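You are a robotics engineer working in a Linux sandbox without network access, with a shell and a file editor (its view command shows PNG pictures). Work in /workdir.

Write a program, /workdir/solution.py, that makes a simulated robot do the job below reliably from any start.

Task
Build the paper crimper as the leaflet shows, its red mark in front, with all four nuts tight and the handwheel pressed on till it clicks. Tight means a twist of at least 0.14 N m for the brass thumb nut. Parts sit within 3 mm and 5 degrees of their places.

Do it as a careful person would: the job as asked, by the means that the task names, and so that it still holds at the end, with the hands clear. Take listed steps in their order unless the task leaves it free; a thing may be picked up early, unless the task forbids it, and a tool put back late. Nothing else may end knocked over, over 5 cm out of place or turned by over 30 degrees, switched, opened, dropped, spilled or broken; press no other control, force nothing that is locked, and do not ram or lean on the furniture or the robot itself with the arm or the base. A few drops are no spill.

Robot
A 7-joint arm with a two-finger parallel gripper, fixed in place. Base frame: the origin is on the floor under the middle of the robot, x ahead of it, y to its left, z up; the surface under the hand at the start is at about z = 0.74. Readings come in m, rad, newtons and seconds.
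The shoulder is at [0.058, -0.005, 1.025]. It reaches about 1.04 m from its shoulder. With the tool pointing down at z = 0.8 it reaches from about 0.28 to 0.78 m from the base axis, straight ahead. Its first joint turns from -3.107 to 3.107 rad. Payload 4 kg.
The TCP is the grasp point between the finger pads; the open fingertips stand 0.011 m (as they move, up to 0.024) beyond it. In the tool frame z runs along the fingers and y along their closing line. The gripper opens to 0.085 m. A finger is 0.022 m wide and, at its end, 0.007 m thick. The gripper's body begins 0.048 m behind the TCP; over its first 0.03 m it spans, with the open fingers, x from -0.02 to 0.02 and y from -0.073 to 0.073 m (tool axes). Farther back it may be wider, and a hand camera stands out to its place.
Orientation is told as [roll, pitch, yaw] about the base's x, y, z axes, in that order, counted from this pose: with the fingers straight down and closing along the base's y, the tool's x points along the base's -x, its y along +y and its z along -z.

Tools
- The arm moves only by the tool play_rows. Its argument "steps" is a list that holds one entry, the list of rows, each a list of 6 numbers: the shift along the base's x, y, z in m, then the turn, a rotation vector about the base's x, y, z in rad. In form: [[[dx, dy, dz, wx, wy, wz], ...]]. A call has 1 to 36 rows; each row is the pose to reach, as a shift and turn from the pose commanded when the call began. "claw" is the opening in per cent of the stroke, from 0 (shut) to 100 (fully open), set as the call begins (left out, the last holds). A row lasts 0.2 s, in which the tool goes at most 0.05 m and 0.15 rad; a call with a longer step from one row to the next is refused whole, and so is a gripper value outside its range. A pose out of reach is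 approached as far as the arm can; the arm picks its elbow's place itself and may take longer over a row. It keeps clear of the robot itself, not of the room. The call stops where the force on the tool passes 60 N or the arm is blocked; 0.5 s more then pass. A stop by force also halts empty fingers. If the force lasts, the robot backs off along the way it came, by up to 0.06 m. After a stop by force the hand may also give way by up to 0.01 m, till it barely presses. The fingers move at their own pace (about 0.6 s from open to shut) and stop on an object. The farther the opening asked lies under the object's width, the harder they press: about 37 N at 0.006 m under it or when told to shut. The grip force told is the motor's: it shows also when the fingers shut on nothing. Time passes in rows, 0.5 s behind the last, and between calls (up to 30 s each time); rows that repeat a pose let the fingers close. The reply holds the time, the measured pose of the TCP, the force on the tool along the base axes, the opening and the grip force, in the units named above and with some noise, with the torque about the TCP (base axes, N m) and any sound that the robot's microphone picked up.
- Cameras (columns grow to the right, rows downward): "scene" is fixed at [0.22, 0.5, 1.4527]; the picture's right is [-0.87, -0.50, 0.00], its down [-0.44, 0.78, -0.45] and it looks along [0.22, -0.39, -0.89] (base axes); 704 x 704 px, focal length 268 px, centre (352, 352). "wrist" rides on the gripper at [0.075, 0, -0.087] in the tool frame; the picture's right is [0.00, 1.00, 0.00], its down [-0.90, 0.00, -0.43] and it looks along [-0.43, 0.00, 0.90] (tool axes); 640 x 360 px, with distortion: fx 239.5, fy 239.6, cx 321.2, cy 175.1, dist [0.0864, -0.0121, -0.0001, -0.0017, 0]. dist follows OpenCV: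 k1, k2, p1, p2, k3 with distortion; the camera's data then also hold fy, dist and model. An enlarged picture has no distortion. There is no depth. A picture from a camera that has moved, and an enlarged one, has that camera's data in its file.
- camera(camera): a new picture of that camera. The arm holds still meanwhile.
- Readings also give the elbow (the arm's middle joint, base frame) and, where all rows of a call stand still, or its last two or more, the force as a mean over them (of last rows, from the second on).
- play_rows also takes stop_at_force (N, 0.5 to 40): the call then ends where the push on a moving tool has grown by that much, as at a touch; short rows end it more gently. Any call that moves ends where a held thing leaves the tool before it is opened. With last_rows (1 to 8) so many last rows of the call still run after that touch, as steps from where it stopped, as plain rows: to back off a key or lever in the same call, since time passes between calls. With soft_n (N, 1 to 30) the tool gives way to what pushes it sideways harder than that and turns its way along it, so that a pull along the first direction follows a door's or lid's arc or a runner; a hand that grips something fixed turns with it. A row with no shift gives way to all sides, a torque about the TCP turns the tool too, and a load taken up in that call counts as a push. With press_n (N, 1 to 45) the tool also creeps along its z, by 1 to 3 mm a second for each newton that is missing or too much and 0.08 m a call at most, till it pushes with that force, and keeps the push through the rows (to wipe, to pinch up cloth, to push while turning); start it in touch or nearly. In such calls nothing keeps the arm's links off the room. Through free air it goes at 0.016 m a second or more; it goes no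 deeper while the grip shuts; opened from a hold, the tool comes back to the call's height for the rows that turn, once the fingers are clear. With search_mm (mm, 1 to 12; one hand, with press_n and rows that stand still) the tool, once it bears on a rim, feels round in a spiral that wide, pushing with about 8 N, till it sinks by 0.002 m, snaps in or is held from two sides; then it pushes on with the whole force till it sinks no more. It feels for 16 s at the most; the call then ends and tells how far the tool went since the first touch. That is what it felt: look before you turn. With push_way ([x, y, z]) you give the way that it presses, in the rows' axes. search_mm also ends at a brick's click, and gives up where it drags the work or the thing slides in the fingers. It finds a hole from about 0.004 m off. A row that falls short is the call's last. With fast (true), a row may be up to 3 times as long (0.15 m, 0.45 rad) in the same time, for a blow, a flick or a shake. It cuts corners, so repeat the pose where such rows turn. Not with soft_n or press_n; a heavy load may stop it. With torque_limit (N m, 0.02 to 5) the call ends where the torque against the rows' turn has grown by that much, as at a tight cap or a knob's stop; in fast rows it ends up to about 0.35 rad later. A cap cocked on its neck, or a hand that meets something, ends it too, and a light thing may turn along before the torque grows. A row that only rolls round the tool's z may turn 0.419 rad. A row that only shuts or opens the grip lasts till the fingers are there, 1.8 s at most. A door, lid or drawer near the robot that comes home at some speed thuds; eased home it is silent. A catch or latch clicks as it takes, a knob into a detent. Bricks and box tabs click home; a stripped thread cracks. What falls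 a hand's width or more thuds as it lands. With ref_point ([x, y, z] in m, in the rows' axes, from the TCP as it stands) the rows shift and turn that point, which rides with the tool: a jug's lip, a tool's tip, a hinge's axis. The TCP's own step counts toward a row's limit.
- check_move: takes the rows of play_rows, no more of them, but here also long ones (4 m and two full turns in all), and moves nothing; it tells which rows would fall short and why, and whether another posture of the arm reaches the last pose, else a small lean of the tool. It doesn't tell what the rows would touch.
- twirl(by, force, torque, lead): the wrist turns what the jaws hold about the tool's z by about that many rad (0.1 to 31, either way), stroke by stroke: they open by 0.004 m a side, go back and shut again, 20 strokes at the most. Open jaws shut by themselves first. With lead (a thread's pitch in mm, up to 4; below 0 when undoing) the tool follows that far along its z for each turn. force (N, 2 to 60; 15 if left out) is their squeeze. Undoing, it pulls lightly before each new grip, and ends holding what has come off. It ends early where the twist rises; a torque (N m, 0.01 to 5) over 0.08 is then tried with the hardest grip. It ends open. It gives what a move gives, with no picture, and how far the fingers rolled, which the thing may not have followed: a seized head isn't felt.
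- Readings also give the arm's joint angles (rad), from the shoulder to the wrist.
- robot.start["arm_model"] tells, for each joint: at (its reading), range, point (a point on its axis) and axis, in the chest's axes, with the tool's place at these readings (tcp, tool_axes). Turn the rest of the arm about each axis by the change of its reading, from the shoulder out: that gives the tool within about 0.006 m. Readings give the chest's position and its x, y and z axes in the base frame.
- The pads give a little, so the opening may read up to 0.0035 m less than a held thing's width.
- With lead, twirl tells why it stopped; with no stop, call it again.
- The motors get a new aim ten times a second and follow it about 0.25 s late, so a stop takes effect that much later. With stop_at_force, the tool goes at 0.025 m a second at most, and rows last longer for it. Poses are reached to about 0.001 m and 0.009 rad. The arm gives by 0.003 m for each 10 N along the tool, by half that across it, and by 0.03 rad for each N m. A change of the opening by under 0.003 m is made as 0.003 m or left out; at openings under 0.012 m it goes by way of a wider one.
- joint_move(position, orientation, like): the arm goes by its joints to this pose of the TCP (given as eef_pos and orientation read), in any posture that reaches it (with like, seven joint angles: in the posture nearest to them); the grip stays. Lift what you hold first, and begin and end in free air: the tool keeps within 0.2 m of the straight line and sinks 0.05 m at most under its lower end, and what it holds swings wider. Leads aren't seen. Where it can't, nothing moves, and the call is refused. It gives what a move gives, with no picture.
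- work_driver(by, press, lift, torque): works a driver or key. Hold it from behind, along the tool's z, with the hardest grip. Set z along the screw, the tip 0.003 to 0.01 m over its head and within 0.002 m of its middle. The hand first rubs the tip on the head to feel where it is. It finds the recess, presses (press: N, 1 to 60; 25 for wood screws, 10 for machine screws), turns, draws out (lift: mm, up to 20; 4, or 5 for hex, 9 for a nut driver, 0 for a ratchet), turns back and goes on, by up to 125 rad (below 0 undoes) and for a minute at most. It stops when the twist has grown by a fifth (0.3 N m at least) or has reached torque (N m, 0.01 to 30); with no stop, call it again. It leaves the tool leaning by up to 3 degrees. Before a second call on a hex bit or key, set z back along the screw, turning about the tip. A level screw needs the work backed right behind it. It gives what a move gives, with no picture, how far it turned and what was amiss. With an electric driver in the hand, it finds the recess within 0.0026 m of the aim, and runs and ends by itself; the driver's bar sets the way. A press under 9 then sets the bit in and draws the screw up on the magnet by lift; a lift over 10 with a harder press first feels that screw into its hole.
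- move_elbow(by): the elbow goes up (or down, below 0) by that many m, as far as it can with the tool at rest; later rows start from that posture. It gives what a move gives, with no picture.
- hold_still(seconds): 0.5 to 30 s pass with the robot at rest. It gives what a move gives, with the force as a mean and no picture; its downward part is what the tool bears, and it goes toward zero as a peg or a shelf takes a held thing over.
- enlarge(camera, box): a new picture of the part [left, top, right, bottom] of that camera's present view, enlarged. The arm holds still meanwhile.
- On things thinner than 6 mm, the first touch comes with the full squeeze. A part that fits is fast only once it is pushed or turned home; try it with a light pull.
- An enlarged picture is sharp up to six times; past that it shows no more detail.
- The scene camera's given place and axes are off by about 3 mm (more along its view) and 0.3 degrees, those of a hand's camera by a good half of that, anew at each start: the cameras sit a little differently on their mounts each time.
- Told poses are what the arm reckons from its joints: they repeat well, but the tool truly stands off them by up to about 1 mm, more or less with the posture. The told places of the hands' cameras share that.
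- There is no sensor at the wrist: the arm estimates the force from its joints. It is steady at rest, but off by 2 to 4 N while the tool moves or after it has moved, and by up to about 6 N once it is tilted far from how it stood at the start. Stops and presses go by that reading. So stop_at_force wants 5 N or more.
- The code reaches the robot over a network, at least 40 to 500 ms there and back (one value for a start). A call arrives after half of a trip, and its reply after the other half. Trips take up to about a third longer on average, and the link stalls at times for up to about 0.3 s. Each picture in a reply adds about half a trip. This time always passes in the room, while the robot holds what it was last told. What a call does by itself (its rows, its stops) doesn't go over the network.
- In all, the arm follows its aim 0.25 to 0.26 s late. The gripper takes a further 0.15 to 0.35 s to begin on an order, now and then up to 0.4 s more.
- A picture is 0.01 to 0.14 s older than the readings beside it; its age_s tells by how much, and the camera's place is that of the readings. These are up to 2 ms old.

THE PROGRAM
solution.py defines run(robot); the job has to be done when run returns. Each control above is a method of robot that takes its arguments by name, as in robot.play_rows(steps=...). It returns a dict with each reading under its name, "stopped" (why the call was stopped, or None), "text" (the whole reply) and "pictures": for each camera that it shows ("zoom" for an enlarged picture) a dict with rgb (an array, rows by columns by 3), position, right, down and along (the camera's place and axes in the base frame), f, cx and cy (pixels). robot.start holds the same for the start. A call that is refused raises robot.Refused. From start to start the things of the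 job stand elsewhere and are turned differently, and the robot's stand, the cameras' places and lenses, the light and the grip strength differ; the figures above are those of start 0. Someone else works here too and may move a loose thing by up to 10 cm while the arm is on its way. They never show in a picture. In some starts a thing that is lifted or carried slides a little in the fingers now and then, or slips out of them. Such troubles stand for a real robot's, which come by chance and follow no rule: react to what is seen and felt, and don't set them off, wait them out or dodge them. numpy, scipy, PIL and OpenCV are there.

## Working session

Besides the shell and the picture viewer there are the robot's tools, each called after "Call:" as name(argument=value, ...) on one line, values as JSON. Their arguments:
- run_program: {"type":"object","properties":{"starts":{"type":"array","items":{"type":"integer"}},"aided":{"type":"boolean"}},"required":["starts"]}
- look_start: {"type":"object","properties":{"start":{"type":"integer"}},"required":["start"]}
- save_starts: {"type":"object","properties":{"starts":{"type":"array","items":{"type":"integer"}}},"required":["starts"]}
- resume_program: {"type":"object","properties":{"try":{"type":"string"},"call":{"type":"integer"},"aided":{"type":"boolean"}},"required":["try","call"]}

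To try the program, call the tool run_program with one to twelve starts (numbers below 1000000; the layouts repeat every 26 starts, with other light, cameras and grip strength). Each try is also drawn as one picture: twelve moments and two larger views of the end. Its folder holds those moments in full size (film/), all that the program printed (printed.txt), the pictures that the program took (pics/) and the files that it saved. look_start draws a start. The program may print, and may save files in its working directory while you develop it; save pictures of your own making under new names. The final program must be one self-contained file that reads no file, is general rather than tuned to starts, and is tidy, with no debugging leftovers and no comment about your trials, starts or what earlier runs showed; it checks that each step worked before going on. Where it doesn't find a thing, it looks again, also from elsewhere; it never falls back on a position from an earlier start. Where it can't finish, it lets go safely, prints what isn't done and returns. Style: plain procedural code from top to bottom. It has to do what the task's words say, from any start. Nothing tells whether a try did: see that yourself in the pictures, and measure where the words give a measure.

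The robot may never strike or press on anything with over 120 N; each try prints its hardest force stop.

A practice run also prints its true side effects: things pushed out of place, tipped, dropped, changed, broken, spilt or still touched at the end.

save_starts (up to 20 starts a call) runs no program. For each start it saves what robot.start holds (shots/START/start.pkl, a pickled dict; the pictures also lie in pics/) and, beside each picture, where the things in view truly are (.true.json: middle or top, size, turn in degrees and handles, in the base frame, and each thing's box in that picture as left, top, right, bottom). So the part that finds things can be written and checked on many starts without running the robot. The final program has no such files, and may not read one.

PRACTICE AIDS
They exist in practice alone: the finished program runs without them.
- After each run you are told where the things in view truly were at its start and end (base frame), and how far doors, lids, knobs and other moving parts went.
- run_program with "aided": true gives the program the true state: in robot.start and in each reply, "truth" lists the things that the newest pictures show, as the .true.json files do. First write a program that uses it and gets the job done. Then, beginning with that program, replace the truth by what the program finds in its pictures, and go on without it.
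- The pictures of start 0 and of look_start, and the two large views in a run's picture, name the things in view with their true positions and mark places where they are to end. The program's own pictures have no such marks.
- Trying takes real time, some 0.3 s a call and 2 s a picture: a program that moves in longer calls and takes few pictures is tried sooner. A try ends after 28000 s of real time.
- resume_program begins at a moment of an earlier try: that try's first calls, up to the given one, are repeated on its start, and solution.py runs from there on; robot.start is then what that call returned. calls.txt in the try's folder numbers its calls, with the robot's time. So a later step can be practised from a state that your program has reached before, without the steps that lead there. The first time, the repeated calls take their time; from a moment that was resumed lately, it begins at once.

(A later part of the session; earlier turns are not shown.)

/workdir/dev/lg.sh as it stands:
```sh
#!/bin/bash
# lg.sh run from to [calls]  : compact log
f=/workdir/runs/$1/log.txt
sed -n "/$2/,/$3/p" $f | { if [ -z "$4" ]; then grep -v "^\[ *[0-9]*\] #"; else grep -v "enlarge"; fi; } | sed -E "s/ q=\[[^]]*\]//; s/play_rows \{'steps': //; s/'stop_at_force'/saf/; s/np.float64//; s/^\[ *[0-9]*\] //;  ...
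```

Call:
run_program(starts=[4,5,7,8,10,11,13,14,15,16])

```text
start 4: the program ran to its end; ended at 2897 s after 1200 calls; force stops 0; side effects: none; picture: runs/018_start4/film.png
truly, at the start (base frame, m): crimper base middle [0.452, 0.431, 0.798], turned -45.0 degrees; bearing block middle [0.261, 0.59, 0.764], turned -77.0 degrees; bearing block middle [0.194, 0.4, 0.764], turned 94.0 degrees; bearing block middle [0.206, 0.71, 0.748], turned 12.0 degrees; bearing block middle [0.165, 0.545, 0.764], turned 62.0 degrees; silver fluted roller middle [0.363, 0.342, 0.765], turned 45.0 degrees; gold fluted roller middle [0.323, 0.292, 0.765], turned 45.0 degrees; feed table middle [0.329, 0.661, 0.768], turned 112.0 degrees; paper guide peg middle [0.733, 0.369, 0.747], turned -41.0 degrees; bearing cap middle [0.526, 0.307, 0.752], turned 100.0 degrees; feed table middle [0.129, 0.497, 0.768], turned 136.0 degrees; paper guide peg middle [0.725, 0.262, 0.761], turned -137.0 degrees; bearing cap middle [0.479, 0.123, 0.752], turned -171.0 degrees; brass thumb nut middle [0.657, 0.282, 0.753], turned -45.0 degrees; brass thumb nut middle [0.692, 0.247, 0.753], turned -45.0 degrees; brass thumb nut middle [0.614, 0.24, 0.753], turned -45.0 degrees
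truly, at the end (base frame, m): crimper base middle [0.452, 0.432, 0.798], turned -45.0 degrees; bearing block middle [0.505, 0.379, 0.778], turned -45.0 degrees; bearing block middle [0.4, 0.485, 0.778], turned 135.0 degrees; bearing block middle [0.505, 0.379, 0.81], turned -46.0 degrees; bearing block middle [0.399, 0.485, 0.81], turned -45.0 degrees; silver fluted roller middle [0.453, 0.432, 0.788], turned 45.0 degrees; gold fluted roller middle [0.444, 0.44, 0.82], turned -135.0 degrees; feed table middle [0.421, 0.401, 0.782], turned 135.0 degrees; paper guide peg middle [0.733, 0.369, 0.747], turned -41.0 degrees; bearing cap middle [0.399, 0.486, 0.83], turned -45.0 degrees; feed table middle [0.483, 0.464, 0.782], turned 135.0 degrees; paper guide peg middle [0.726, 0.262, 0.761], turned -137.0 degrees; bearing cap middle [0.505, 0.379, 0.83], turned 135.0 degrees; brass thumb nut middle [0.488, 0.362, 0.839], turned -50.0 degrees; brass thumb nut middle [0.522, 0.396, 0.839], turned -62.0 degrees; brass thumb nut middle [0.416, 0.502, 0.839], turned -18.0 degrees
TROUBLE 14 the handwheel did not go on
TROUBLE 14 the handwheel did not go on
TROUBLE 14 the handwheel did not go on
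TROUBLE 14 the handwheel did not go on
TROUBLE 14 the handwheel did not go on
TROUBLE 14 the handwheel did not go on
TROUBLE 14 the handwheel did not go on
Stopped because the handwheel did not go on. Not done: handwheel, left peg, right peg

start 5: the program ran to its end; ended at 1648 s after 490 calls; force stops 0; side effects: none; picture: runs/018_start5/film.png
truly, at the start (base frame, m): crimper base middle [0.559, 0.429, 0.798], turned 141.0 degrees; bearing block middle [0.428, 0.669, 0.761], turned -112.0 degrees; bearing block middle [0.25, 0.432, 0.764], turned -128.0 degrees; bearing block middle [0.206, 0.585, 0.764], turned -43.0 degrees; bearing block middle [0.347, 0.622, 0.764], turned 23.0 degrees; silver fluted roller middle [0.434, 0.342, 0.765], turned 45.0 degrees; gold fluted roller middle [0.394, 0.292, 0.765], turned 45.0 degrees; feed table middle [0.278, 0.699, 0.767], turned 78.0 degrees; paper guide peg middle [0.423, 0.506, 0.761], turned -52.0 degrees; bearing cap middle [0.536, 0.257, 0.752], turned -28.0 degrees; feed table middle [0.264, 0.484, 0.768], turned -45.0 degrees; paper guide peg middle [0.542, 0.148, 0.761], turned 163.0 degrees; bearing cap middle [0.792, 0.281, 0.752], turned -141.0 degrees; brass thumb nut middle [0.728, 0.282, 0.753], turned -45.0 degrees; brass thumb nut middle [0.763, 0.247, 0.753], turned -45.0 degrees; brass thumb nut middle [0.685, 0.24, 0.753], turned -45.0 degrees
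truly, at the end (base frame, m): crimper base middle [0.558, 0.428, 0.798], turned 141.0 degrees; bearing block middle [0.5, 0.475, 0.81], turned 141.0 degrees; bearing block middle [0.617, 0.381, 0.81], turned 141.0 degrees; bearing block middle [0.617, 0.38, 0.778], turned -39.0 degrees; bearing block middle [0.5, 0.475, 0.778], turned -39.0 degrees; silver fluted roller middle [0.559, 0.428, 0.788], turned -129.0 degrees; gold fluted roller middle [0.55, 0.435, 0.82], turned -129.0 degrees; feed table middle [0.586, 0.462, 0.782], turned -39.0 degrees; paper guide peg middle [0.619, 0.435, 0.804], turned 34.0 degrees; bearing cap middle [0.5, 0.475, 0.83], turned -39.0 degrees; feed table middle [0.531, 0.393, 0.782], turned 141.0 degrees; paper guide peg middle [0.553, 0.487, 0.804], turned 85.0 degrees; bearing cap middle [0.616, 0.381, 0.83], turned 141.0 degrees; brass thumb nut middle [0.602, 0.362, 0.839], turned -87.0 degrees; brass thumb nut middle [0.632, 0.4, 0.839], turned -97.0 degrees; brass thumb nut middle [0.485, 0.456, 0.839], turned 179.0 degrees
The paper crimper is built.

start 7: the program ran to its end; ended at 1720 s after 494 calls; force stops 0; side effects: none; picture: runs/018_start7/film.png
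truly, at the start (base frame, m): crimper base middle [0.452, 0.431, 0.798], turned -45.0 degrees; bearing block middle [0.417, 0.602, 0.763], turned 81.0 degrees; bearing block middle [0.331, 0.56, 0.764], turned -101.0 degrees; bearing block middle [0.291, 0.704, 0.764], turned 110.0 degrees; bearing block middle [0.185, 0.622, 0.764], turned -1.0 degrees; silver fluted roller middle [0.363, 0.342, 0.765], turned 45.0 degrees; gold fluted roller middle [0.323, 0.292, 0.765], turned 45.0 degrees; feed table middle [0.254, 0.544, 0.768], turned -45.0 degrees; paper guide peg middle [0.532, 0.299, 0.761], turned -39.0 degrees; bearing cap middle [0.769, 0.241, 0.748], turned -48.0 degrees; feed table middle [0.158, 0.528, 0.768], turned -51.0 degrees; paper guide peg middle [0.627, 0.301, 0.761], turned 127.0 degrees; bearing cap middle [0.477, 0.097, 0.75], turned 81.0 degrees; brass thumb nut middle [0.657, 0.282, 0.753], turned -45.0 degrees; brass thumb nut middle [0.692, 0.247, 0.753], turned -45.0 degrees; brass thumb nut middle [0.626, 0.252, 0.753], turned 42.0 degrees
truly, at the end (base frame, m): crimper base middle [0.452, 0.43, 0.798], turned -45.0 degrees; bearing block middle [0.505, 0.377, 0.778], turned -45.0 degrees; bearing block middle [0.505, 0.377, 0.81], turned -45.0 degrees; bearing block middle [0.399, 0.483, 0.778], turned 135.0 degrees; bearing block middle [0.399, 0.484, 0.81], turned -45.0 degrees; silver fluted roller middle [0.452, 0.43, 0.788], turned -135.0 degrees; gold fluted roller middle [0.459, 0.423, 0.82], turned 45.0 degrees; feed table middle [0.484, 0.461, 0.782], turned -45.0 degrees; paper guide peg middle [0.451, 0.368, 0.804], turned -125.0 degrees; bearing cap middle [0.399, 0.484, 0.83], turned -45.0 degrees; feed table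 middle [0.421, 0.399, 0.782], turned -45.0 degrees; paper guide peg middle [0.391, 0.428, 0.804], turned -159.0 degrees; bearing cap middle [0.505, 0.377, 0.83], turned -45.0 degrees; brass thumb nut middle [0.522, 0.394, 0.839], turned -46.0 degrees; brass thumb nut middle [0.382, 0.466, 0.839], turned -56.0 degrees; brass thumb nut middle [0.488, 0.36, 0.839], turned 24.0 degrees
The paper crimper is built.

start 8: the program ran to its end; ended at 2153 s after 627 calls; force stops 0; side effects: none; picture: runs/018_start8/film.png
truly, at the start (base frame, m): crimper base middle [0.418, 0.454, 0.798], turned -43.0 degrees; bearing block middle [0.214, 0.76, 0.763], turned -148.0 degrees; bearing block middle [0.302, 0.665, 0.764], turned 48.0 degrees; bearing block middle [0.181, 0.422, 0.764], turned 162.0 degrees; bearing block middle [0.164, 0.692, 0.764], turned 164.0 degrees; silver fluted roller middle [0.332, 0.363, 0.765], turned 47.0 degrees; gold fluted roller middle [0.294, 0.311, 0.765], turned 47.0 degrees; feed table middle [0.311, 0.557, 0.768], turned -133.0 degrees; paper guide peg middle [0.424, 0.217, 0.761], turned -174.0 degrees; bearing cap middle [0.728, 0.282, 0.752], turned -123.0 degrees; feed table middle [0.125, 0.52, 0.768], turned -44.0 degrees; paper guide peg middle [0.585, 0.344, 0.761], turned 77.0 degrees; bearing cap middle [0.47, 0.306, 0.752], turned -13.0 degrees; brass thumb nut middle [0.628, 0.313, 0.753], turned -43.0 degrees; brass thumb nut middle [0.664, 0.278, 0.753], turned -43.0 degrees; brass thumb nut middle [0.587, 0.269, 0.753], turned -43.0 degrees
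truly, at the end (base frame, m): crimper base middle [0.418, 0.454, 0.798], turned -43.0 degrees; bearing block middle [0.473, 0.403, 0.778], turned -43.0 degrees; bearing block middle [0.473, 0.403, 0.81], turned -43.0 degrees; bearing block middle [0.363, 0.505, 0.81], turned 137.0 degrees; bearing block middle [0.363, 0.505, 0.778], turned 137.0 degrees; silver fluted roller middle [0.419, 0.454, 0.788], turned 47.0 degrees; gold fluted roller middle [0.426, 0.447, 0.82], turned 47.0 degrees; feed table middle [0.388, 0.421, 0.782], turned -43.0 degrees; paper guide peg middle [0.424, 0.217, 0.761], turned -174.0 degrees; bearing cap middle [0.473, 0.402, 0.83], turned 137.0 degrees; feed table middle [0.448, 0.487, 0.782], turned -43.0 degrees; paper guide peg middle [0.357, 0.45, 0.804], turned 93.0 degrees; bearing cap middle [0.363, 0.505, 0.83], turned 137.0 degrees; brass thumb nut middle [0.489, 0.42, 0.839], turned -54.0 degrees; brass thumb nut middle [0.347, 0.488, 0.839], turned -61.0 degrees; brass thumb nut middle [0.379, 0.523, 0.839], turned -2.0 degrees
TROUBLE 15 no guide peg was found that the hand can take
TROUBLE 16 no guide peg was found that the hand can take
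TROUBLE 16 no guide peg was found that the hand can take
TROUBLE 16 no guide peg was found that the hand can take
TROUBLE 16 no guide peg was found that the hand can take
TROUBLE 16 no guide peg was found that the hand can take
TROUBLE 16 no guide peg was found that the hand can take
TROUBLE 16 no guide peg was found that the hand can take
Stopped because no guide peg was found that the hand can take. Not done: right peg

start 10: the program ran to its end; ended at 2917 s after 1232 calls; force stops 0; side effects: none; picture: runs/018_start10/film.png
truly, at the start (base frame, m): crimper base middle [0.487, 0.537, 0.798], turned -45.0 degrees; bearing block middle [0.4, 0.647, 0.764], turned -24.0 degrees; bearing block middle [0.26, 0.707, 0.764], turned 67.0 degrees; bearing block middle [0.204, 0.513, 0.763], turned -30.0 degrees; bearing block middle [0.173, 0.685, 0.764], turned 121.0 degrees; silver fluted roller middle [0.399, 0.448, 0.765], turned 45.0 degrees; gold fluted roller middle [0.358, 0.398, 0.765], turned 45.0 degrees; feed table middle [0.319, 0.8, 0.768], turned 128.0 degrees; paper guide peg middle [0.579, 0.422, 0.761], turned 63.0 degrees; bearing cap middle [0.452, 0.265, 0.749], turned -127.0 degrees; feed table middle [0.141, 0.605, 0.768], turned 134.0 degrees; paper guide peg middle [0.557, 0.269, 0.761], turned -59.0 degrees; bearing cap middle [0.531, 0.388, 0.752], turned 160.0 degrees; brass thumb nut middle [0.692, 0.388, 0.753], turned -45.0 degrees; brass thumb nut middle [0.728, 0.353, 0.753], turned -45.0 degrees; brass thumb nut middle [0.65, 0.346, 0.753], turned -45.0 degrees
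truly, at the end (base frame, m): crimper base middle [0.487, 0.537, 0.798], turned -45.0 degrees; bearing block middle [0.54, 0.484, 0.778], turned -45.0 degrees; bearing block middle [0.434, 0.591, 0.81], turned 135.0 degrees; bearing block middle [0.434, 0.59, 0.778], turned -45.0 degrees; bearing block middle [0.54, 0.484, 0.81], turned 135.0 degrees; silver fluted roller middle [0.487, 0.537, 0.788], turned 46.0 degrees; gold fluted roller middle [0.479, 0.546, 0.82], turned -135.0 degrees; feed table middle [0.456, 0.506, 0.782], turned 135.0 degrees; paper guide peg middle [0.579, 0.423, 0.761], turned 63.0 degrees; bearing cap middle [0.434, 0.591, 0.83], turned 135.0 degrees; feed table middle [0.518, 0.568, 0.782], turned 135.0 degrees; paper guide peg middle [0.557, 0.269, 0.761], turned -58.0 degrees; bearing cap middle [0.54, 0.485, 0.83], turned -45.0 degrees; brass thumb nut middle [0.557, 0.501, 0.839], turned -64.0 degrees; brass thumb nut middle [0.523, 0.467, 0.839], turned -63.0 degrees; brass thumb nut middle [0.417, 0.573, 0.839], turned -60.0 degrees
TROUBLE 3 the feed table slipped out of the fingers
TROUBLE 14 the handwheel did not go on
TROUBLE 14 the handwheel did not go on
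TROUBLE 14 the handwheel did not go on
TROUBLE 14 the handwheel did not go on
TROUBLE 14 the handwheel did not go on
TROUBLE 14 the handwheel did not go on
TROUBLE 14 the handwheel did not go on
Stopped because the handwheel did not go on. Not done: handwheel, left peg, right peg

start 11: the program ran to its end; ended at 1592 s after 495 calls; force stops 0; side effects: none; picture: runs/018_start11/film.png
truly, at the start (base frame, m): crimper base middle [0.487, 0.466, 0.798], turned -45.0 degrees; bearing block middle [0.303, 0.786, 0.756], turned 73.0 degrees; bearing block middle [0.345, 0.628, 0.764], turned 135.0 degrees; bearing block middle [0.346, 0.525, 0.764], turned 114.0 degrees; bearing block middle [0.295, 0.68, 0.764], turned -180.0 degrees; silver fluted roller middle [0.399, 0.377, 0.765], turned 45.0 degrees; gold fluted roller middle [0.358, 0.327, 0.765], turned 45.0 degrees; feed table middle [0.239, 0.621, 0.768], turned 138.0 degrees; paper guide peg middle [0.692, 0.4, 0.753], turned -17.0 degrees; bearing cap middle [0.78, 0.285, 0.752], turned -43.0 degrees; feed table middle [0.159, 0.538, 0.768], turned 72.0 degrees; paper guide peg middle [0.566, 0.122, 0.761], turned -94.0 degrees; bearing cap middle [0.515, 0.295, 0.752], turned 131.0 degrees; brass thumb nut middle [0.692, 0.343, 0.753], turned -6.0 degrees; brass thumb nut middle [0.728, 0.282, 0.753], turned -45.0 degrees; brass thumb nut middle [0.65, 0.275, 0.753], turned -45.0 degrees
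truly, at the end (base frame, m): crimper base middle [0.488, 0.466, 0.798], turned -45.0 degrees; bearing block middle [0.435, 0.52, 0.778], turned 135.0 degrees; bearing block middle [0.435, 0.52, 0.81], turned 135.0 degrees; bearing block middle [0.541, 0.413, 0.81], turned 135.0 degrees; bearing block middle [0.541, 0.413, 0.778], turned 135.0 degrees; silver fluted roller middle [0.488, 0.466, 0.788], turned 45.0 degrees; gold fluted roller middle [0.496, 0.459, 0.82], turned 45.0 degrees; feed table middle [0.519, 0.497, 0.782], turned 135.0 degrees; paper guide peg middle [0.487, 0.406, 0.804], turned -21.0 degrees; bearing cap middle [0.541, 0.413, 0.83], turned -45.0 degrees; feed table middle [0.457, 0.435, 0.782], turned 135.0 degrees; paper guide peg middle [0.427, 0.466, 0.804], turned -7.0 degrees; bearing cap middle [0.434, 0.519, 0.83], turned 134.0 degrees; brass thumb nut middle [0.452, 0.536, 0.839], turned -28.0 degrees; brass thumb nut middle [0.418, 0.502, 0.839], turned -46.0 degrees; brass thumb nut middle [0.558, 0.43, 0.839], turned -70.0 degrees
The paper crimper is built.

start 13: the program ran to its end; ended at 3944 s after 1228 calls; force stops 0; side effects: none; picture: runs/018_start13/film.png
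truly, at the start (base frame, m): crimper base middle [0.487, 0.466, 0.798], turned -45.0 degrees; bearing block middle [0.397, 0.588, 0.764], turned -75.0 degrees; bearing block middle [0.374, 0.636, 0.764], turned -45.0 degrees; bearing block middle [0.249, 0.503, 0.764], turned 23.0 degrees; bearing block middle [0.334, 0.738, 0.764], turned -37.0 degrees; silver fluted roller middle [0.399, 0.377, 0.765], turned 45.0 degrees; gold fluted roller middle [0.358, 0.327, 0.765], turned 45.0 degrees; feed table middle [0.289, 0.579, 0.768], turned -45.0 degrees; paper guide peg middle [0.331, 0.501, 0.761], turned -2.0 degrees; bearing cap middle [0.674, 0.367, 0.752], turned -31.0 degrees; feed table middle [0.202, 0.639, 0.768], turned -148.0 degrees; paper guide peg middle [0.576, 0.148, 0.761], turned -94.0 degrees; bearing cap middle [0.604, 0.414, 0.752], turned -49.0 degrees; brass thumb nut middle [0.692, 0.317, 0.753], turned -45.0 degrees; brass thumb nut middle [0.749, 0.278, 0.753], turned -122.0 degrees; brass thumb nut middle [0.65, 0.275, 0.753], turned -45.0 degrees
truly, at the end (base frame, m): crimper base middle [0.48, 0.463, 0.798], turned -47.0 degrees; bearing block middle [0.403, 0.558, 0.756], turned -138.0 degrees; bearing block middle [0.429, 0.519, 0.81], turned -47.0 degrees; bearing block middle [0.429, 0.518, 0.778], turned -47.0 degrees; bearing block middle [0.532, 0.408, 0.778], turned -47.0 degrees; silver fluted roller middle [0.48, 0.463, 0.788], turned 43.0 degrees; gold fluted roller middle [0.488, 0.455, 0.819], turned 45.0 degrees; feed table middle [0.448, 0.433, 0.782], turned -47.0 degrees; paper guide peg middle [0.476, 0.403, 0.804], turned -4.0 degrees; bearing cap middle [0.429, 0.518, 0.83], turned 132.0 degrees; feed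 table middle [0.512, 0.494, 0.782], turned -47.0 degrees; paper guide peg middle [0.419, 0.464, 0.804], turned -31.0 degrees; bearing cap middle [0.532, 0.409, 0.828], turned -47.0 degrees; brass thumb nut middle [0.412, 0.502, 0.839], turned -48.0 degrees; brass thumb nut middle [0.447, 0.534, 0.839], turned -117.0 degrees; brass thumb nut middle [0.549, 0.425, 0.839], turned -47.0 degrees
TROUBLE 0 the lower left block did not go on
TROUBLE 0 the lower left block did not go on
TROUBLE 0 the bearing block slipped out of the fingers
TROUBLE 1 the lower right block did not go on
TROUBLE 1 the lower right block did not go on
TROUBLE 1 the lower right block did not go on
TROUBLE 6 the bearing block slipped out of the fingers
TROUBLE 9 the right cap is not in its place
TROUBLE 10 the thumb nut slipped out of the fingers
TROUBLE 11 the rear left nut is not tight
The paper crimper is built.

start 14: the program ran to its end; ended at 541 s after 271 calls; force stops 0; side effects: none; picture: runs/018_start14/film.png
truly, at the start (base frame, m): crimper base middle [0.487, 0.466, 0.798], turned -45.0 degrees; bearing block middle [0.156, 0.605, 0.764], turned 31.0 degrees; bearing block middle [0.283, 0.717, 0.764], turned 168.0 degrees; bearing block middle [0.225, 0.394, 0.748], turned 58.0 degrees; bearing block middle [0.223, 0.661, 0.764], turned 104.0 degrees; silver fluted roller middle [0.399, 0.377, 0.765], turned 45.0 degrees; gold fluted roller middle [0.358, 0.327, 0.765], turned 45.0 degrees; feed table middle [0.343, 0.593, 0.768], turned 63.0 degrees; paper guide peg middle [0.457, 0.202, 0.761], turned 101.0 degrees; bearing cap middle [0.592, 0.122, 0.752], turned -77.0 degrees; feed table middle [0.195, 0.477, 0.768], turned -134.0 degrees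; paper guide peg middle [0.48, 0.284, 0.761], turned -155.0 degrees; bearing cap middle [0.669, 0.39, 0.752], turned -92.0 degrees; brass thumb nut middle [0.692, 0.317, 0.753], turned -45.0 degrees; brass thumb nut middle [0.728, 0.282, 0.753], turned -45.0 degrees; brass thumb nut middle [0.65, 0.275, 0.753], turned -45.0 degrees
truly, at the end (base frame, m): crimper base middle [0.487, 0.466, 0.798], turned -45.0 degrees; bearing block middle [0.434, 0.519, 0.778], turned -45.0 degrees; bearing block middle [0.54, 0.414, 0.778], turned 135.0 degrees; bearing block middle [0.541, 0.413, 0.81], turned -45.0 degrees; bearing block middle [0.434, 0.519, 0.81], turned 136.0 degrees; silver fluted roller middle [0.488, 0.466, 0.788], turned 45.0 degrees; gold fluted roller middle [0.358, 0.327, 0.765], turned 45.0 degrees; feed table middle [0.456, 0.435, 0.782], turned 135.0 degrees; paper guide peg middle [0.457, 0.202, 0.761], turned 101.0 degrees; bearing cap middle [0.592, 0.122, 0.752], turned -77.0 degrees; feed table middle [0.518, 0.497, 0.782], turned -45.0 degrees; paper guide peg middle [0.48, 0.284, 0.761], turned -155.0 degrees; bearing cap middle [0.669, 0.39, 0.752], turned -92.0 degrees; brass thumb nut middle [0.692, 0.318, 0.753], turned -45.0 degrees; brass thumb nut middle [0.728, 0.282, 0.753], turned -45.0 degrees; brass thumb nut middle [0.65, 0.275, 0.753], turned -45.0 degrees
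TROUBLE 7 the hand did not get there (out of reach)
TROUBLE 7 the hand did not get there (out of reach)
TROUBLE 7 the hand did not get there (out of reach)
TROUBLE 7 the hand did not get there (out of reach)
TROUBLE 7 the hand did not get there (out of reach)
TROUBLE 7 the hand did not get there (out of reach)
TROUBLE 7 the hand did not get there (out of reach)
Stopped because the hand did not get there (out of reach). Not done: gold roller, left cap, right cap, front left nut, rear left nut, front right nut, rear right nut, handwheel, left peg, right peg

start 15: the program ran to its end; ended at 2751 s after 917 calls; force stops 0; side effects: none; picture: runs/018_start15/film.png
truly, at the start (base frame, m): crimper base middle [0.558, 0.466, 0.798], turned -45.0 degrees; bearing block middle [0.302, 0.685, 0.764], turned 70.0 degrees; bearing block middle [0.463, 0.606, 0.764], turned -148.0 degrees; bearing block middle [0.428, 0.708, 0.764], turned -30.0 degrees; bearing block middle [0.24, 0.595, 0.764], turned 123.0 degrees; silver fluted roller middle [0.469, 0.377, 0.765], turned 45.0 degrees; gold fluted roller middle [0.429, 0.327, 0.765], turned 45.0 degrees; feed table middle [0.36, 0.579, 0.768], turned -45.0 degrees; paper guide peg middle [0.598, 0.14, 0.761], turned 101.0 degrees; bearing cap middle [0.681, 0.322, 0.752], turned -154.0 degrees; feed table middle [0.338, 0.478, 0.768], turned 97.0 degrees; paper guide peg middle [0.579, 0.264, 0.761], turned -72.0 degrees; bearing cap middle [0.593, 0.321, 0.752], turned -43.0 degrees; brass thumb nut middle [0.763, 0.317, 0.753], turned -45.0 degrees; brass thumb nut middle [0.798, 0.282, 0.753], turned -45.0 degrees; brass thumb nut middle [0.721, 0.275, 0.753], turned -45.0 degrees
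truly, at the end (base frame, m): crimper base middle [0.543, 0.484, 0.798], turned -45.0 degrees; bearing block middle [0.289, 0.699, 0.764], turned 70.0 degrees; bearing block middle [0.459, 0.613, 0.764], turned -154.0 degrees; bearing block middle [0.597, 0.431, 0.778], turned -45.0 degrees; bearing block middle [0.49, 0.537, 0.778], turned 135.0 degrees; silver fluted roller middle [0.543, 0.486, 0.788], turned 45.0 degrees; gold fluted roller middle [0.54, 0.466, 0.815], turned 45.0 degrees; feed table middle [0.574, 0.515, 0.782], turned 135.0 degrees; paper guide peg middle [0.587, 0.155, 0.761], turned 101.0 degrees; bearing cap middle [0.489, 0.537, 0.822], turned -45.0 degrees; feed table middle [0.511, 0.452, 0.782], turned -45.0 degrees; paper guide peg middle [0.568, 0.279, 0.761], turned -71.0 degrees; bearing cap middle [0.596, 0.431, 0.822], turned -45.0 degrees; brass thumb nut middle [0.507, 0.554, 0.839], turned -31.0 degrees; brass thumb nut middle [0.473, 0.519, 0.839], turned -48.0 degrees; brass thumb nut middle [0.613, 0.448, 0.839], turned -12.0 degrees
TROUBLE 5 the bearing block slipped out of the fingers
TROUBLE 6 the bearing block sits askew in the fingers
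TROUBLE 8 the bearing cap slipped out of the fingers
TROUBLE 14 the handwheel did not go on
TROUBLE 14 the base was not found again
TROUBLE 14 the handwheel did not go on
TROUBLE 14 the base was not found again
TROUBLE 14 the base was not found again
TROUBLE 14 the handwheel did not go on
TROUBLE 14 the base was not found again
Stopped because the base was not found again. Not done: handwheel, left peg, right peg

start 16: the program ran to its end; ended at 1649 s after 491 calls; force stops 0; side effects: none; picture: runs/018_start16/film.png
truly, at the start (base frame, m): crimper base middle [0.467, 0.474, 0.798], turned -43.0 degrees; bearing block middle [0.384, 0.605, 0.764], turned -43.0 degrees; bearing block middle [0.347, 0.638, 0.764], turned -43.0 degrees; bearing block middle [0.294, 0.714, 0.764], turned -64.0 degrees; bearing block middle [0.217, 0.468, 0.764], turned 4.0 degrees; silver fluted roller middle [0.382, 0.382, 0.765], turned 47.0 degrees; gold fluted roller middle [0.344, 0.33, 0.765], turned 47.0 degrees; feed table middle [0.291, 0.587, 0.768], turned 137.0 degrees; paper guide peg middle [0.431, 0.232, 0.761], turned -21.0 degrees; bearing cap middle [0.516, 0.319, 0.752], turned -25.0 degrees; feed table middle [0.141, 0.627, 0.768], turned -105.0 degrees; paper guide peg middle [0.467, 0.189, 0.761], turned 46.0 degrees; bearing cap middle [0.581, 0.344, 0.752], turned -135.0 degrees; brass thumb nut middle [0.678, 0.334, 0.753], turned -43.0 degrees; brass thumb nut middle [0.715, 0.3, 0.753], turned -43.0 degrees; brass thumb nut middle [0.637, 0.29, 0.753], turned -43.0 degrees
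truly, at the end (base frame, m): crimper base middle [0.467, 0.473, 0.798], turned -43.0 degrees; bearing block middle [0.522, 0.422, 0.81], turned -43.0 degrees; bearing block middle [0.412, 0.524, 0.81], turned -43.0 degrees; bearing block middle [0.412, 0.524, 0.778], turned -43.0 degrees; bearing block middle [0.522, 0.422, 0.778], turned -43.0 degrees; silver fluted roller middle [0.467, 0.473, 0.788], turned -133.0 degrees; gold fluted roller middle [0.475, 0.465, 0.82], turned 47.0 degrees; feed table middle [0.496, 0.506, 0.782], turned 137.0 degrees; paper guide peg middle [0.469, 0.412, 0.804], turned -74.0 degrees; bearing cap middle [0.412, 0.525, 0.83], turned 137.0 degrees; feed table middle [0.437, 0.44, 0.782], turned -43.0 degrees; paper guide peg middle [0.406, 0.469, 0.804], turned 85.0 degrees; bearing cap middle [0.522, 0.422, 0.83], turned -43.0 degrees; brass thumb nut middle [0.506, 0.405, 0.839], turned -55.0 degrees; brass thumb nut middle [0.538, 0.44, 0.839], turned -60.0 degrees; brass thumb nut middle [0.428, 0.542, 0.839], turned -50.0 degrees
The paper crimper is built.
```

```bash
cd /workdir; W=200 dev/lg.sh 018_start15 "CHECKPOINT 5 " "CHECKPOINT 10" | grep -v "^ \(thumb\|peg\|guide\|hand\|bear\|gold\)" | cut -c1-190
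```

```text
CHECKPOINT 5 call 147
===== upper left block
v029 look [462.83 605.6 762.67] rpy [-0. -0. 122.2] 0.88 moved [0.16 -0.64 0. ]
plan {'width': 16, 'cost': (4.95), 'gap': 14, 'release': 8, 'direct': True}
v030 look [463.17 605.65 762.67] rpy [0. -0. 122.2] 0.91 moved [0.34 0.05 -0. ]
PRINT TROUBLE 5 the bearing block slipped out of the fingers
CHECKPOINT 5t158 call 158
v031 refind [557.85 465.93 761.12] rpy [0. -0. -44.9] 0.40 [0.4] change [0.13 -0.29 -0.1 0. -0. -0. ]
v032 refind [557.85 465.93 761.12] rpy [0. -0. -44.9] 0.40 [0.4] change [0.13 -0.29 -0.1 0. -0. -0. ]
v033 check [504.91 518.97 809.03] rpy [0. 0.2 45.3] 0.07 left -0.1 off [0.18 0.09 -0.09 -0.15 0.2 0.16] [0.07 0.01 0.02 -0.05 -0.06 -0.07 -0.08 -0.05 -0.04 -0.03 -0.04 -0.07 -0.06 -0.07 -0.0
v034 check [505.14 519.03 809.02] rpy [0.5 0.3 44.9] 0.12 left -0.1 off [0.41 0.15 -0.1 0.11 0.55 -0.2 ] [0.12 0.05 0.04 0.02 0.01 0.01 0.02 0.03 0.02 0.05 0.04 0.02 0.03 0.02 0.04 0.05 0.03
v035 check [504.94 519.42 809.07] rpy [-0.2 0.4 44.8] 0.26 left -0.1 off [0.21 0.55 -0.05 -0.43 0.16 -0.24] [0.26 0.1 0.04 0.01 -0.03 -0.02 -0.05 -0.05 0. 0.01 -0.04 0.01 -0.01 -0.02 -0.01 -
CHECKPOINT 6 call 168
===== upper right block
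v036 look [301.75 684.79 762.67] rpy [0. -0. -19.5] 0.80 moved [0.31 -0.23 0. ]
plan {'width': 70, 'cost': (5.72), 'gap': 14, 'release': 8, 'direct': True}
v037 look [301.69 684.14 762.67] rpy [-0. -0. -19.5] 0.77 moved [-0.06 -0.66 -0. ]
v038 base [557.51 466.04 761.64] rpy [0. -0. -44.9] 0.61 change [-0.35 0.11 0.52 -0. -0. 0.04]
v039 grip [610.62 412.96 876.08] rpy [8. 0.4 -134.6] 0.15 #1 change [-0.09 0.1 2.74 0.23 8.13 -0.32]
PRINT TROUBLE 6 the bearing block sits askew in the fingers
CHECKPOINT 6t182 call 182
v040 grip [302.1 683.38 778.1 ] rpy [-3.7 0.1 -19.2] 0.38 #3 change [-0.93 -0.13 4.53 0.25 -7.63 -0.01]
v041 refind [557.83 465.99 761.54] rpy [0. -0. -44.9] 0.37 [0.37] change [0.32 -0.04 -0.1 0. -0. -0. ]
v042 refind [557.83 465.99 761.54] rpy [0. -0. -44.9] 0.37 [0.37] change [0.32 -0.04 -0.1 0. -0. -0. ]
v043 check [610.93 413.31 809.44] rpy [-0.1 0.2 45.2] 0.10 left -0.1 off [-0. 0.27 -0.1 -0.24 0.05 0.16] [0.1 0.08 0.05 0.08 -0.04 -0.03 -0.05 -0.07 -0.02 -0.05 -0.04 -0.05 -0.05 -0.07 -0.06
v044 check [611.13 413.44 809.58] rpy [-0.1 0.3 45.3] 0.15 left 0.0 off [0.2 0.4 0.03 -0.31 0.18 0.18] [0.15 0.07 0.09 0.07 0.07 -0.01 0.02 0.05 0.05 0.09 0.05 0.02 -0. -0. -0.02 0.02 0.02 -
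v045 check [610.87 413.47 809.48] rpy [-0.3 0.2 45. ] 0.29 left -0.1 off [-0.06 0.43 -0.07 -0.38 -0.1 -0.05] [0.29 0.19 0.18 0.17 0.16 0.15 0.15 0.09 0.04 0.07 0.06 0.03 0.03 0.05 0.03 0.01 
CHECKPOINT 7 call 201
===== gold roller
v046 look [420.71 335.11 763.36] rpy [180. 90. 135.1] 0.55 moved [0.4 -0.44 -0.01]
plan {'width': 31, 'cost': (4.82), 'gap': 14, 'release': 8, 'direct': True}
v047 look [420.74 334.8 763.35] rpy [180. 90. 135.3] 0.59 moved [0.03 -0.31 -0.01]
v048 base [557.95 466.14 761.51] rpy [0. -0. -44.9] 0.37 change [0.12 0.15 -0.03 0. 0. 0.01]
v049 grip [555.38 467.81 877.78] rpy [-6. 89.4 -50.8] 0.68 #4 change [2.81 0. -0.32 -0. -0.68 0.06]
v050 grip [557.64 467.43 851.78] rpy [-4.4 89.6 -49.5] 0.79 #2 change [1.15 0.04 -0.63 -0. -0.4 -0.03]
lined up [-0.23 0.22 22.5 ]
left -1.34 [0.14 -0.18 -1.35] [2.1 0. 0.2]
v051 check [557.57 466.15 822.63] rpy [179.2 89. 134.1] 0.56 left 2.6 off [-0.37 0.01 2.62 0.7 0.68 -0.2 ] [0.44 0.56 0.38 0.29 0.36 0.36 0.39 0.24]
CHECKPOINT 8 call 226
===== left cap
v052 look [592.3 320.94 750.67] rpy [-0. -0. 46.7] 0.89 moved [-0.2 -0.13 -0. ]
plan {'width': 70, 'cost': (7.39), 'gap': 14, 'release': 8, 'direct': True}
v053 look [591.74 321.67 750.67] rpy [-0. -0. 46.7] 0.77 moved [-0.55 0.73 0. ]
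PRINT TROUBLE 8 the bearing cap slipped out of the fingers
CHECKPOINT 8t237 call 237
v054 refind [558.04 466.26 761.42] rpy [0. -0. -45.] 0.35 [0.35] change [0.09 0.12 -0.09 0. -0. -0. ]
v055 refind [558.04 466.26 761.42] rpy [0. -0. -45.] 0.35 [0.35] change [0.09 0.12 -0.09 0. -0. -0. ]
v056 check [504.98 519.25 829.37] rpy [-0. -0. 45.1] 0.00 left -0.1 off [-0.03 -0.06 -0.05 -0. -0.04 0.12] [0. -0.1 -0.1 -0.09 -0.09 -0.08 -0.08 -0.08]
v057 check [505. 519.34 829.39] rpy [-0. 0. 44.8] 0.00 left -0.0 off [-0.01 0.03 -0.02 -0.02 0.01 -0.14] [0. -0.1 -0.1 -0.1 -0.1 -0.08 -0.09 -0.09]
v058 check [504.96 519.47 829.49] rpy [-0. -0. 45.] 0.00 left 0.1 off [-0.05 0.16 0.07 -0.02 -0.01 0.04] [0. -0.1 -0.1 -0.1 -0.09 -0.08 -0.09 -0.09]
v059 look [680.59 321.63 750.67] rpy [-0. 0. 115.7] 0.76 moved [-0.42 -0.36 -0. ]
plan {'width': 16, 'cost': (7.87), 'gap': 14, 'release': 8, 'direct': True}
v060 look [680.79 322.36 750.67] rpy [-0. 0. 115.7] 0.86 moved [0.2 0.72 0. ]
v061 base [557.59 465.67 761.43] rpy [0. -0. -44.9] 0.66 change [-0.45 -0.59 0. 0. -0. 0.1 ]
v062 grip [503.95 517.42 864.99] rpy [-0.1 0.3 -134.7] 0.64 #4 change [-0.55 0.05 0.04 0.01 0.38 0. ]
lined up [0.48 0.25 23.8 ]
left -2.92 [-0.05 -0.18 -2.92] [0.7 0.3 2.5]
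v063 check [504.68 518.69 827.93] rpy [0. -0.2 45.2] 0.35 left -1.5 off [0.21 0.07 -1.5 0.19 -0.13 0.15] [0.35 0.12 0.03 0. -0.03 -0.01 -0.01 -0.03]
CHECKPOINT 9 call 282
===== right cap
v064 look [605.23 338.31 750.67] rpy [-0. -0. 62.9] 0.88 moved [-0.03 -0.36 -0. ]
plan {'width': 16, 'cost': (7.69), 'gap': 14, 'release': 8, 'direct': True}
v065 look [605.36 337.77 750.67] rpy [-0. -0. 62.9] 0.81 moved [0.12 -0.54 0. ]
v066 base [557.63 465.56 761.44] rpy [0. -0. -44.9] 0.63 change [0.03 -0.11 0.01 0. 0. -0.01]
v067 grip [609.89 411.42 865.79] rpy [-0.2 -0.3 45.2] 0.68 #2 change [-0.25 -0.2 -0.35 -0.03 0.32 -0.25]
lined up [-0.03 0.51 23.67]
left 19.64 [0.05 0.16 19.65] [1.5 -0.1 0.6]
left 7.57 [0.13 0.39 7.57] [-2.5 -1.7 5.4]
left 2.61 [-0.12 -0.32 2.61] [2.2 1.1 1.2]
v068 check [611.06 412.54 830.57] rpy [0.1 0.4 45.5] 0.40 left 1.1 off [0.34 -0.06 1.13 -0.23 0.32 0.39] [0.4 0.3 0.24 0.27 0.23 0.13 0.19 0.13]
CHECKPOINT 10 call 308
```

```bash
cd /workdir; W=200 dev/lg.sh 018_start13 "CHECKPOINT 0 " "CHECKPOINT 2" | grep -v "^ \(thumb\|peg\|guide\|hand\|gold\|feed\|silver\|bearing cap\)" | cut -c1-150 | head -120
```

```text
CHECKPOINT 0 call 9
===== lower left block
 bearing block [333.93 737.91 758.96] rpy [-0. 0. 53.2] 0.85
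 bearing block [248.66 503.54 758.96] rpy [-0. -0. 113.2] 0.84
 bearing block [397.35 588.59 758.96] rpy [-0. 0. 15.] 0.84
 bearing block [373.97 636.05 758.96] rpy [0. -0. 45.2] 0.81
v001 look [334.36 737.73 759.81] rpy [-0.2 -0.1 53.2] 0.95 moved [0.42 -0.18 0.85]
plan {'width': 16, 'cost': (5.86), 'gap': 14, 'release': 8, 'direct': True}
v002 look [334.79 737.78 759.75] rpy [0.1 -0.3 53.2] 0.61 moved [0.44 0.05 -0.06]
v003 base [487.23 466.41 757.18] rpy [-0. 0. -44.9] 0.76 change [0.13 0.25 0.22 0. 0. -0.05]
v004 grip [433.99 519.85 871.87] rpy [0.1 0.4 45. ] 0.75 #4 change [-0.25 -0.07 1.03 -0.06 -0.54 0.01]
lined up [0.62 0.37 87.45]
left 6.61 [0.14 0.75 6.61] [0.5 -3.9 4.4]
left 6.24 [-0.21 -0.05 6.25] [0.3 -2.8 3.4]
left 6.14 [-0.27 -0.28 6.14] [1.8 -2.1 1.9]
left 6.16 [0.38 -0.28 6.16] [1. -3.7 -1. ]
left 6.26 [0.64 -0.47 6.27] [0.7 -3.1 0.6]
v005 base [487.13 466.52 757.43] rpy [-0. 0. -44.8] 0.77 change [-0.11 0.11 0.25 0. 0. 0.06]
v006 grip [434.29 519.93 872.93] rpy [-0.1 0.5 45.2] 0.72 #1 change [0.13 -0.02 0.08 -0.02 -0.61 0.02]
lined up [0.23 0.33 87.8 ]
left 5.83 [-0.01 -0.04 5.84] [0.2 -2.8 0.9]
left 5.70 [0.32 -0.23 5.7 ] [2.2 -3. 2.3]
left 5.98 [0.36 -0.11 5.98] [0.9 -2.3 1.2]
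left 5.93 [0.42 -0.26 5.94] [2.1 -2.8 2.5]
left 5.75 [-0.15 -0.54 5.76] [1.1 -0.8 1.5]
v007 base [487.08 466.64 757.47] rpy [-0. 0. -44.8] 0.78 change [-0.05 0.12 0.04 -0. 0. 0.01]
v008 grip [434.73 519.59 874.08] rpy [-0.1 -0.5 45. ] 0.73 #0 change [0.22 0.02 0.09 -0.02 0.24 0.08]
lined up [0.5 -0.3 87.8]
left 6.04 [0.01 -0.18 6.04] [1.4 -3.2 1.7]
left 5.90 [-0.03 -0.3 5.9 ] [1.1 -1.6 0.9]
left 5.92 [0.61 -0.58 5.93] [1.4 -1.8 1.2]
left 5.71 [0.34 -0.82 5.72] [1.5 2.3 2.4]
left 5.78 [0.33 -0.77 5.78] [-1.5 0.2 0.8]
v009 base [487.43 466.56 757.44] rpy [-0. 0. -44.8] 0.77 change [0.35 -0.08 -0.02 0. 0. 0.03]
v010 grip [434.03 519.72 873.4 ] rpy [0.1 0.1 45.6] 0.76 #1 change [0.24 -0.03 0.14 -0. -0.33 -0.08]
lined up [0.28 -0.08 87.11]
left 5.83 [-0.47 -0.28 5.83] [0.7 -3.5 1. ]
left 5.84 [0.78 0.18 5.85] [0.9 -2.2 0.5]
left 6.10 [0.11 -0.73 6.11] [0.3 -2. 1.1]
left 5.89 [-0.31 -0.9 5.89] [1.2 -5.4 3.3]
left 5.79 [-0.23 -1.8 5.79] [0. -0.8 1. ]
PRINT TROUBLE 0 the lower left block did not go on
CHECKPOINT 0t111 call 111
v011 grip [335.12 737.57 779.32] rpy [-0.1 2.1 53.6] 0.52 #4 change [0.32 0.02 0.04 0.07 -2.33 -0.16]
v012 refind [485.88 465.65 756.88] rpy [-0. 0. -44.2] 0.68 [0.66, 0.68, 0.68, 0.23] change [-1.55 -0.91 -0.56 0. -0. 0.01]
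v013 refind [485.88 465.65 756.88] rpy [-0. 0. -44.2] 0.68 [0.66, 0.68, 0.68, 0.23] change [-1.55 -0.91 -0.56 0. -0. 0.01]
v014 check [431.7 518.31 773.27] rpy [-0.4 0. 45.7] 0.00 left 0.4 off [-0.39 0.39 0.39 -0.27 -0.26 -0.1 ] [0. -0.1 -0.1 -0.1 -0.1 -0.1 -0.1 -0.1 -0.1 
v015 check [432.14 517.92 772.87] rpy [0. 0. 45.9] 0.00 left -0.0 off [0.05 -0. -0.01 0. 0.03 0.04] [0. -0.1 -0.1 -0.1 -0.1 -0.1 -0.1 -0.1 -0.1 -0.1 -
v016 check [432.12 517.85 772.88] rpy [0.1 -0. 45.8] 0.00 left -0.0 off [0.03 -0.07 -0.01 0.06 0.04 -0.03] [0. -0.1 -0.1 -0.1 -0.1 -0.1 -0.1 -0.1 -0.1
 bearing block [397.53 588.72 758.96] rpy [-0. 0. 15.] 0.85
 bearing block [334.17 737.46 758.96] rpy [-0. 0. 53.2] 0.84
 bearing block [248.89 503.91 758.96] rpy [-0. 0. 113.2] 0.83
 bearing block [374.15 636.2 758.96] rpy [0. -0. 45.2] 0.83
v017 look [334.36 737.18 758.96] rpy [-0. 0. 53.2] 0.93 moved [0.2 -0.27 0. ]
plan {'width': 16, 'cost': (5.83), 'gap': 14, 'release': 8, 'direct': True}
v018 look [334.94 737.49 759.56] rpy [-0. -0.3 53.2] 0.61 moved [0.58 0.31 0.6 ]
v019 base [486.3 465.93 757.15] rpy [-0. 0. -44.2] 0.76 change [0.42 0.28 0.27 0. 0. 0.02]
v020 grip [432.07 517.88 872.55] rpy [-0.1 0.6 45.8] 0.75 #0 change [-0.13 -0.01 -0.08 0. -0.73 -0.02]
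lined up [0.34 0.65 87.21]
left 5.99 [-0.32 0.18 6. ] [-1.3 -6.5 2.1]
left 5.99 [0.6 -0.32 6. ] [0.8 -2.5 2.6]
left 6.25 [0.15 -0.05 6.25] [1.1 -4.1 1. ]
left 5.85 [0.81 -1.13 5.85] [0. -5.4 -0.3]
left 6.22 [0.09 -2.1 6.22] [0.2 -2.3 1.8]
v021 base [485.27 465.51 757.35] rpy [-0. 0. -43.7] 0.75 change [-1.02 -0.42 0.2 0. 0. 0.46]
v022 grip [431.16 517.59 873.86] rpy [0. 2.1 46.3] 0.71 #5 change [0.83 -0.11 -0.33 -0.06 -1.94 0.01]
lined up [0.4 0.05 87.31]
left 6.34 [-0.21 0.18 6.35] [1.6 -3.6 1.1]
left 6.31 [0.05 0.08 6.32] [0.8 -2.2 3.8]
left 6.59 [-0.01 -0.35 6.59] [-1.3 -6.8 7. ]
left 6.90 [0.35 0.48 6.91] [-2.6 -6.8 12.7]
left 6.22 [-0.03 -1.38 6.23] [0.4 -2.7 2.2]
v023 base [484.97 465.46 757.49] rpy [-0. 0. -43.4] 0.77 change [-0.3 -0.05 0.13 0. 0. 0.32]
v024 grip [430.84 517.08 873.22] rpy [-0.1 1. 46.6] 0.53 #3 change [0.37 -0.04 0.44 0.02 -0.96 -0.16]
lined up [-0.22 -0.46 86.83]
left 5.83 [-0.08 -0.12 5.84] [-0.1 -3.6 2.1]
left 5.69 [0.18 -0.14 5.7 ] [0.1 -2.5 2.2]
left 5.86 [0.23 -0.08 5.87] [0.4 -1.3 0. ]
left 5.73 [0.01 -0.12 5.73] [1.6 -3.3 3.9]
left 5.81 [-0.26 -1.92 5.81] [0.9 -2. 0.7]
v025 base [484.32 465.33 757.5 ] rpy [-0. 0. -43.] 0.76 change [-0.65 -0.12 0.02 -0. 0. 0.37]
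v026 grip [430.46 517.15 873.66] rpy [0.1 1.8 46.8] 0.44 #2 change [0.79 0.07 0.07 -0.03 -1.89 0.16]
lined up [-0.32 0.35 87.09]
left 5.96 [0.15 0.07 5.97] [0.3 -2.8 1.3]
left 5.89 [-0.38 -0. 5.9 ] [-1.2 -2.6 4.2]
left 5.77 [-0.07 -0.19 5.78] [1.7 -3. 1. ]
left 5.87 [-0.64 -0.04 5.87] [3.1 -0.8 0. ]
left 6.08 [-0.38 -0.38 6.08] [1.2 -3. 2.4]
PRINT TROUBLE 0 the lower left block did not go on
CHECKPOINT 0t233 call 233
v027 grip [334.73 737.56 775.02] rpy [0.1 0.3 53.3] 0.42 #2 change [-1.64 0.03 4.07 0.04 -0.74 -0.05]
v028 refind [483.49 465.07 756.88] rpy [-0. 0. -42.9] 0.71 [0.68, 0.71, 0.21, 0.71] change [-0.83 -0.26 -0.63 -0. -0. 0. ]
v029 refind [483.49 465.07 756.88] rpy [-0. 0. -42.9] 0.71 [0.68, 0.71, 0.21, 0.71] change [-0.83 -0.26 -0.63 -0. -0. 0. ]
v030 check [428.25 516.4 773.19] rpy [-0.3 0. 47.1] 0.00 left 0.3 off [-0.28 0.29 0.31 -0.24 -0.2 -0.05] [0. -0.1 -0.1 -0.1 -0.1 -0.1 -0.1 -0.1 -0.1 -
v031 check [428.47 516.16 772.88] rpy [-0.1 0. 47.1] 0.00 left -0.0 off [-0.06 0.06 -0. -0.05 -0.05 -0.03] [0. -0.1 -0.1 -0.1 -0.1 -0.1 -0.1 -0.1 -0.1
v032 check [428.56 516.09 772.88] rpy [0. -0. 47.] 0.00 left -0.0 off [0.03 -0.02 -0. 0.01 0.01 -0.14] [0. -0.1 -0.1 -0.1 -0.1 -0.1 -0.1 -0.1 -0.1 -0.
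 bearing block [334.18 736.67 758.96] rpy [-0. 0. 53.2] 0.86
 bearing block [248.91 504.16 758.96] rpy [-0. -0. 113.2] 0.84
 bearing block [397.47 588.81 758.96] rpy [-0. 0. 14.9] 0.84
 bearing block [374.14 636.26 758.96] rpy [0. -0. 45.1] 0.82
v033 look [334.72 736.4 758.96] rpy [-0. -0. 53.2] 0.88 moved [0.55 -0.26 0. ]
plan {'width': 16, 'cost': (5.82), 'gap': 14, 'release': 8, 'direct': True}
v034 look [335.55 737.31 760.34] rpy [-0.1 -0.6 53.2] 0.61 moved [0.82 0.91 1.38]
PRINT TROUBLE 0 the bearing block slipped out of the fingers
CHECKPOINT 0t275 call 275
v035 refind [483.55 464.95 756.8 ] rpy [-0. 0. -42.8] 0.66 [0.66, 0.66, 0.66] change [0.06 -0.12 -0.07 -0. 0. 0. ]
v036 refind [483.55 464.95 756.8 ] rpy [-0. 0. -42.8] 0.66 [0.66, 0.66, 0.66] change [0.06 -0.12 -0.07 -0. 0. 0. ]
v037 check [428.16 516.34 773.27] rpy [-0.4 0.1 47. ] 0.00 left 0.5 off [-0.41 0.38 0.47 -0.3 -0.23 -0.17] [0. -0.1 -0.1 -0.1 -0.1 -0.1 -0.1 -0.1 -0.1
v038 check [428.56 515.96 772.8 ] rpy [0. -0. 47.2] 0.00 left -0.0 off [-0. -0. -0. 0. -0. 0.07] [0. -0.1 -0.1 -0.1 -0.1 -0.1 -0.1 -0.1 -0.1 -0.1 -0.1
v039 check [428.54 516. 772.81] rpy [-0. 0. 47.1] 0.00 left 0.0 off [-0.03 0.04 0. -0.04 -0.03 -0.01] [0. -0.1 -0.1 -0.1 -0.1 -0.1 -0.1 -0.1 -0.1 -0.1
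 bearing block [248.76 503.99 758.96] rpy [-0. 0. 113.2] 0.85
 bearing block [332.48 726.67 758.96] rpy [-0. 0. 44.5] 0.85
 bearing block [397.46 589.09 758.96] rpy [-0. 0. 15.] 0.85
 bearing block [374.12 636.57 758.96] rpy [0. -0. 45.1] 0.84
v040 look [248.98 504.04 758.96] rpy [0. 0. 113.2] 0.87 moved [0.21 0.05 0. ]
plan {'width': 16, 'cost': (3.48), 'gap': 14, 'release': 8, 'direct': True}
v041 look [249.2 503.15 759.58] rpy [0.2 0.1 113.2] 0.93 moved [0.23 -0.89 0.61]
v042 base [483.3 464.59 757.38] rpy [-0. 0. -42.9] 0.82 change [-0.25 -0.36 0.58 -0. 0. -0.03]
v043 grip [428.62 515.93 873.1 ] rpy [0.3 0. 47.2] 0.65 #3 change [0.4 -0.02 0.56 0.06 -0.01 -0.09]
lined up [0.16 0.64 87.54]
```

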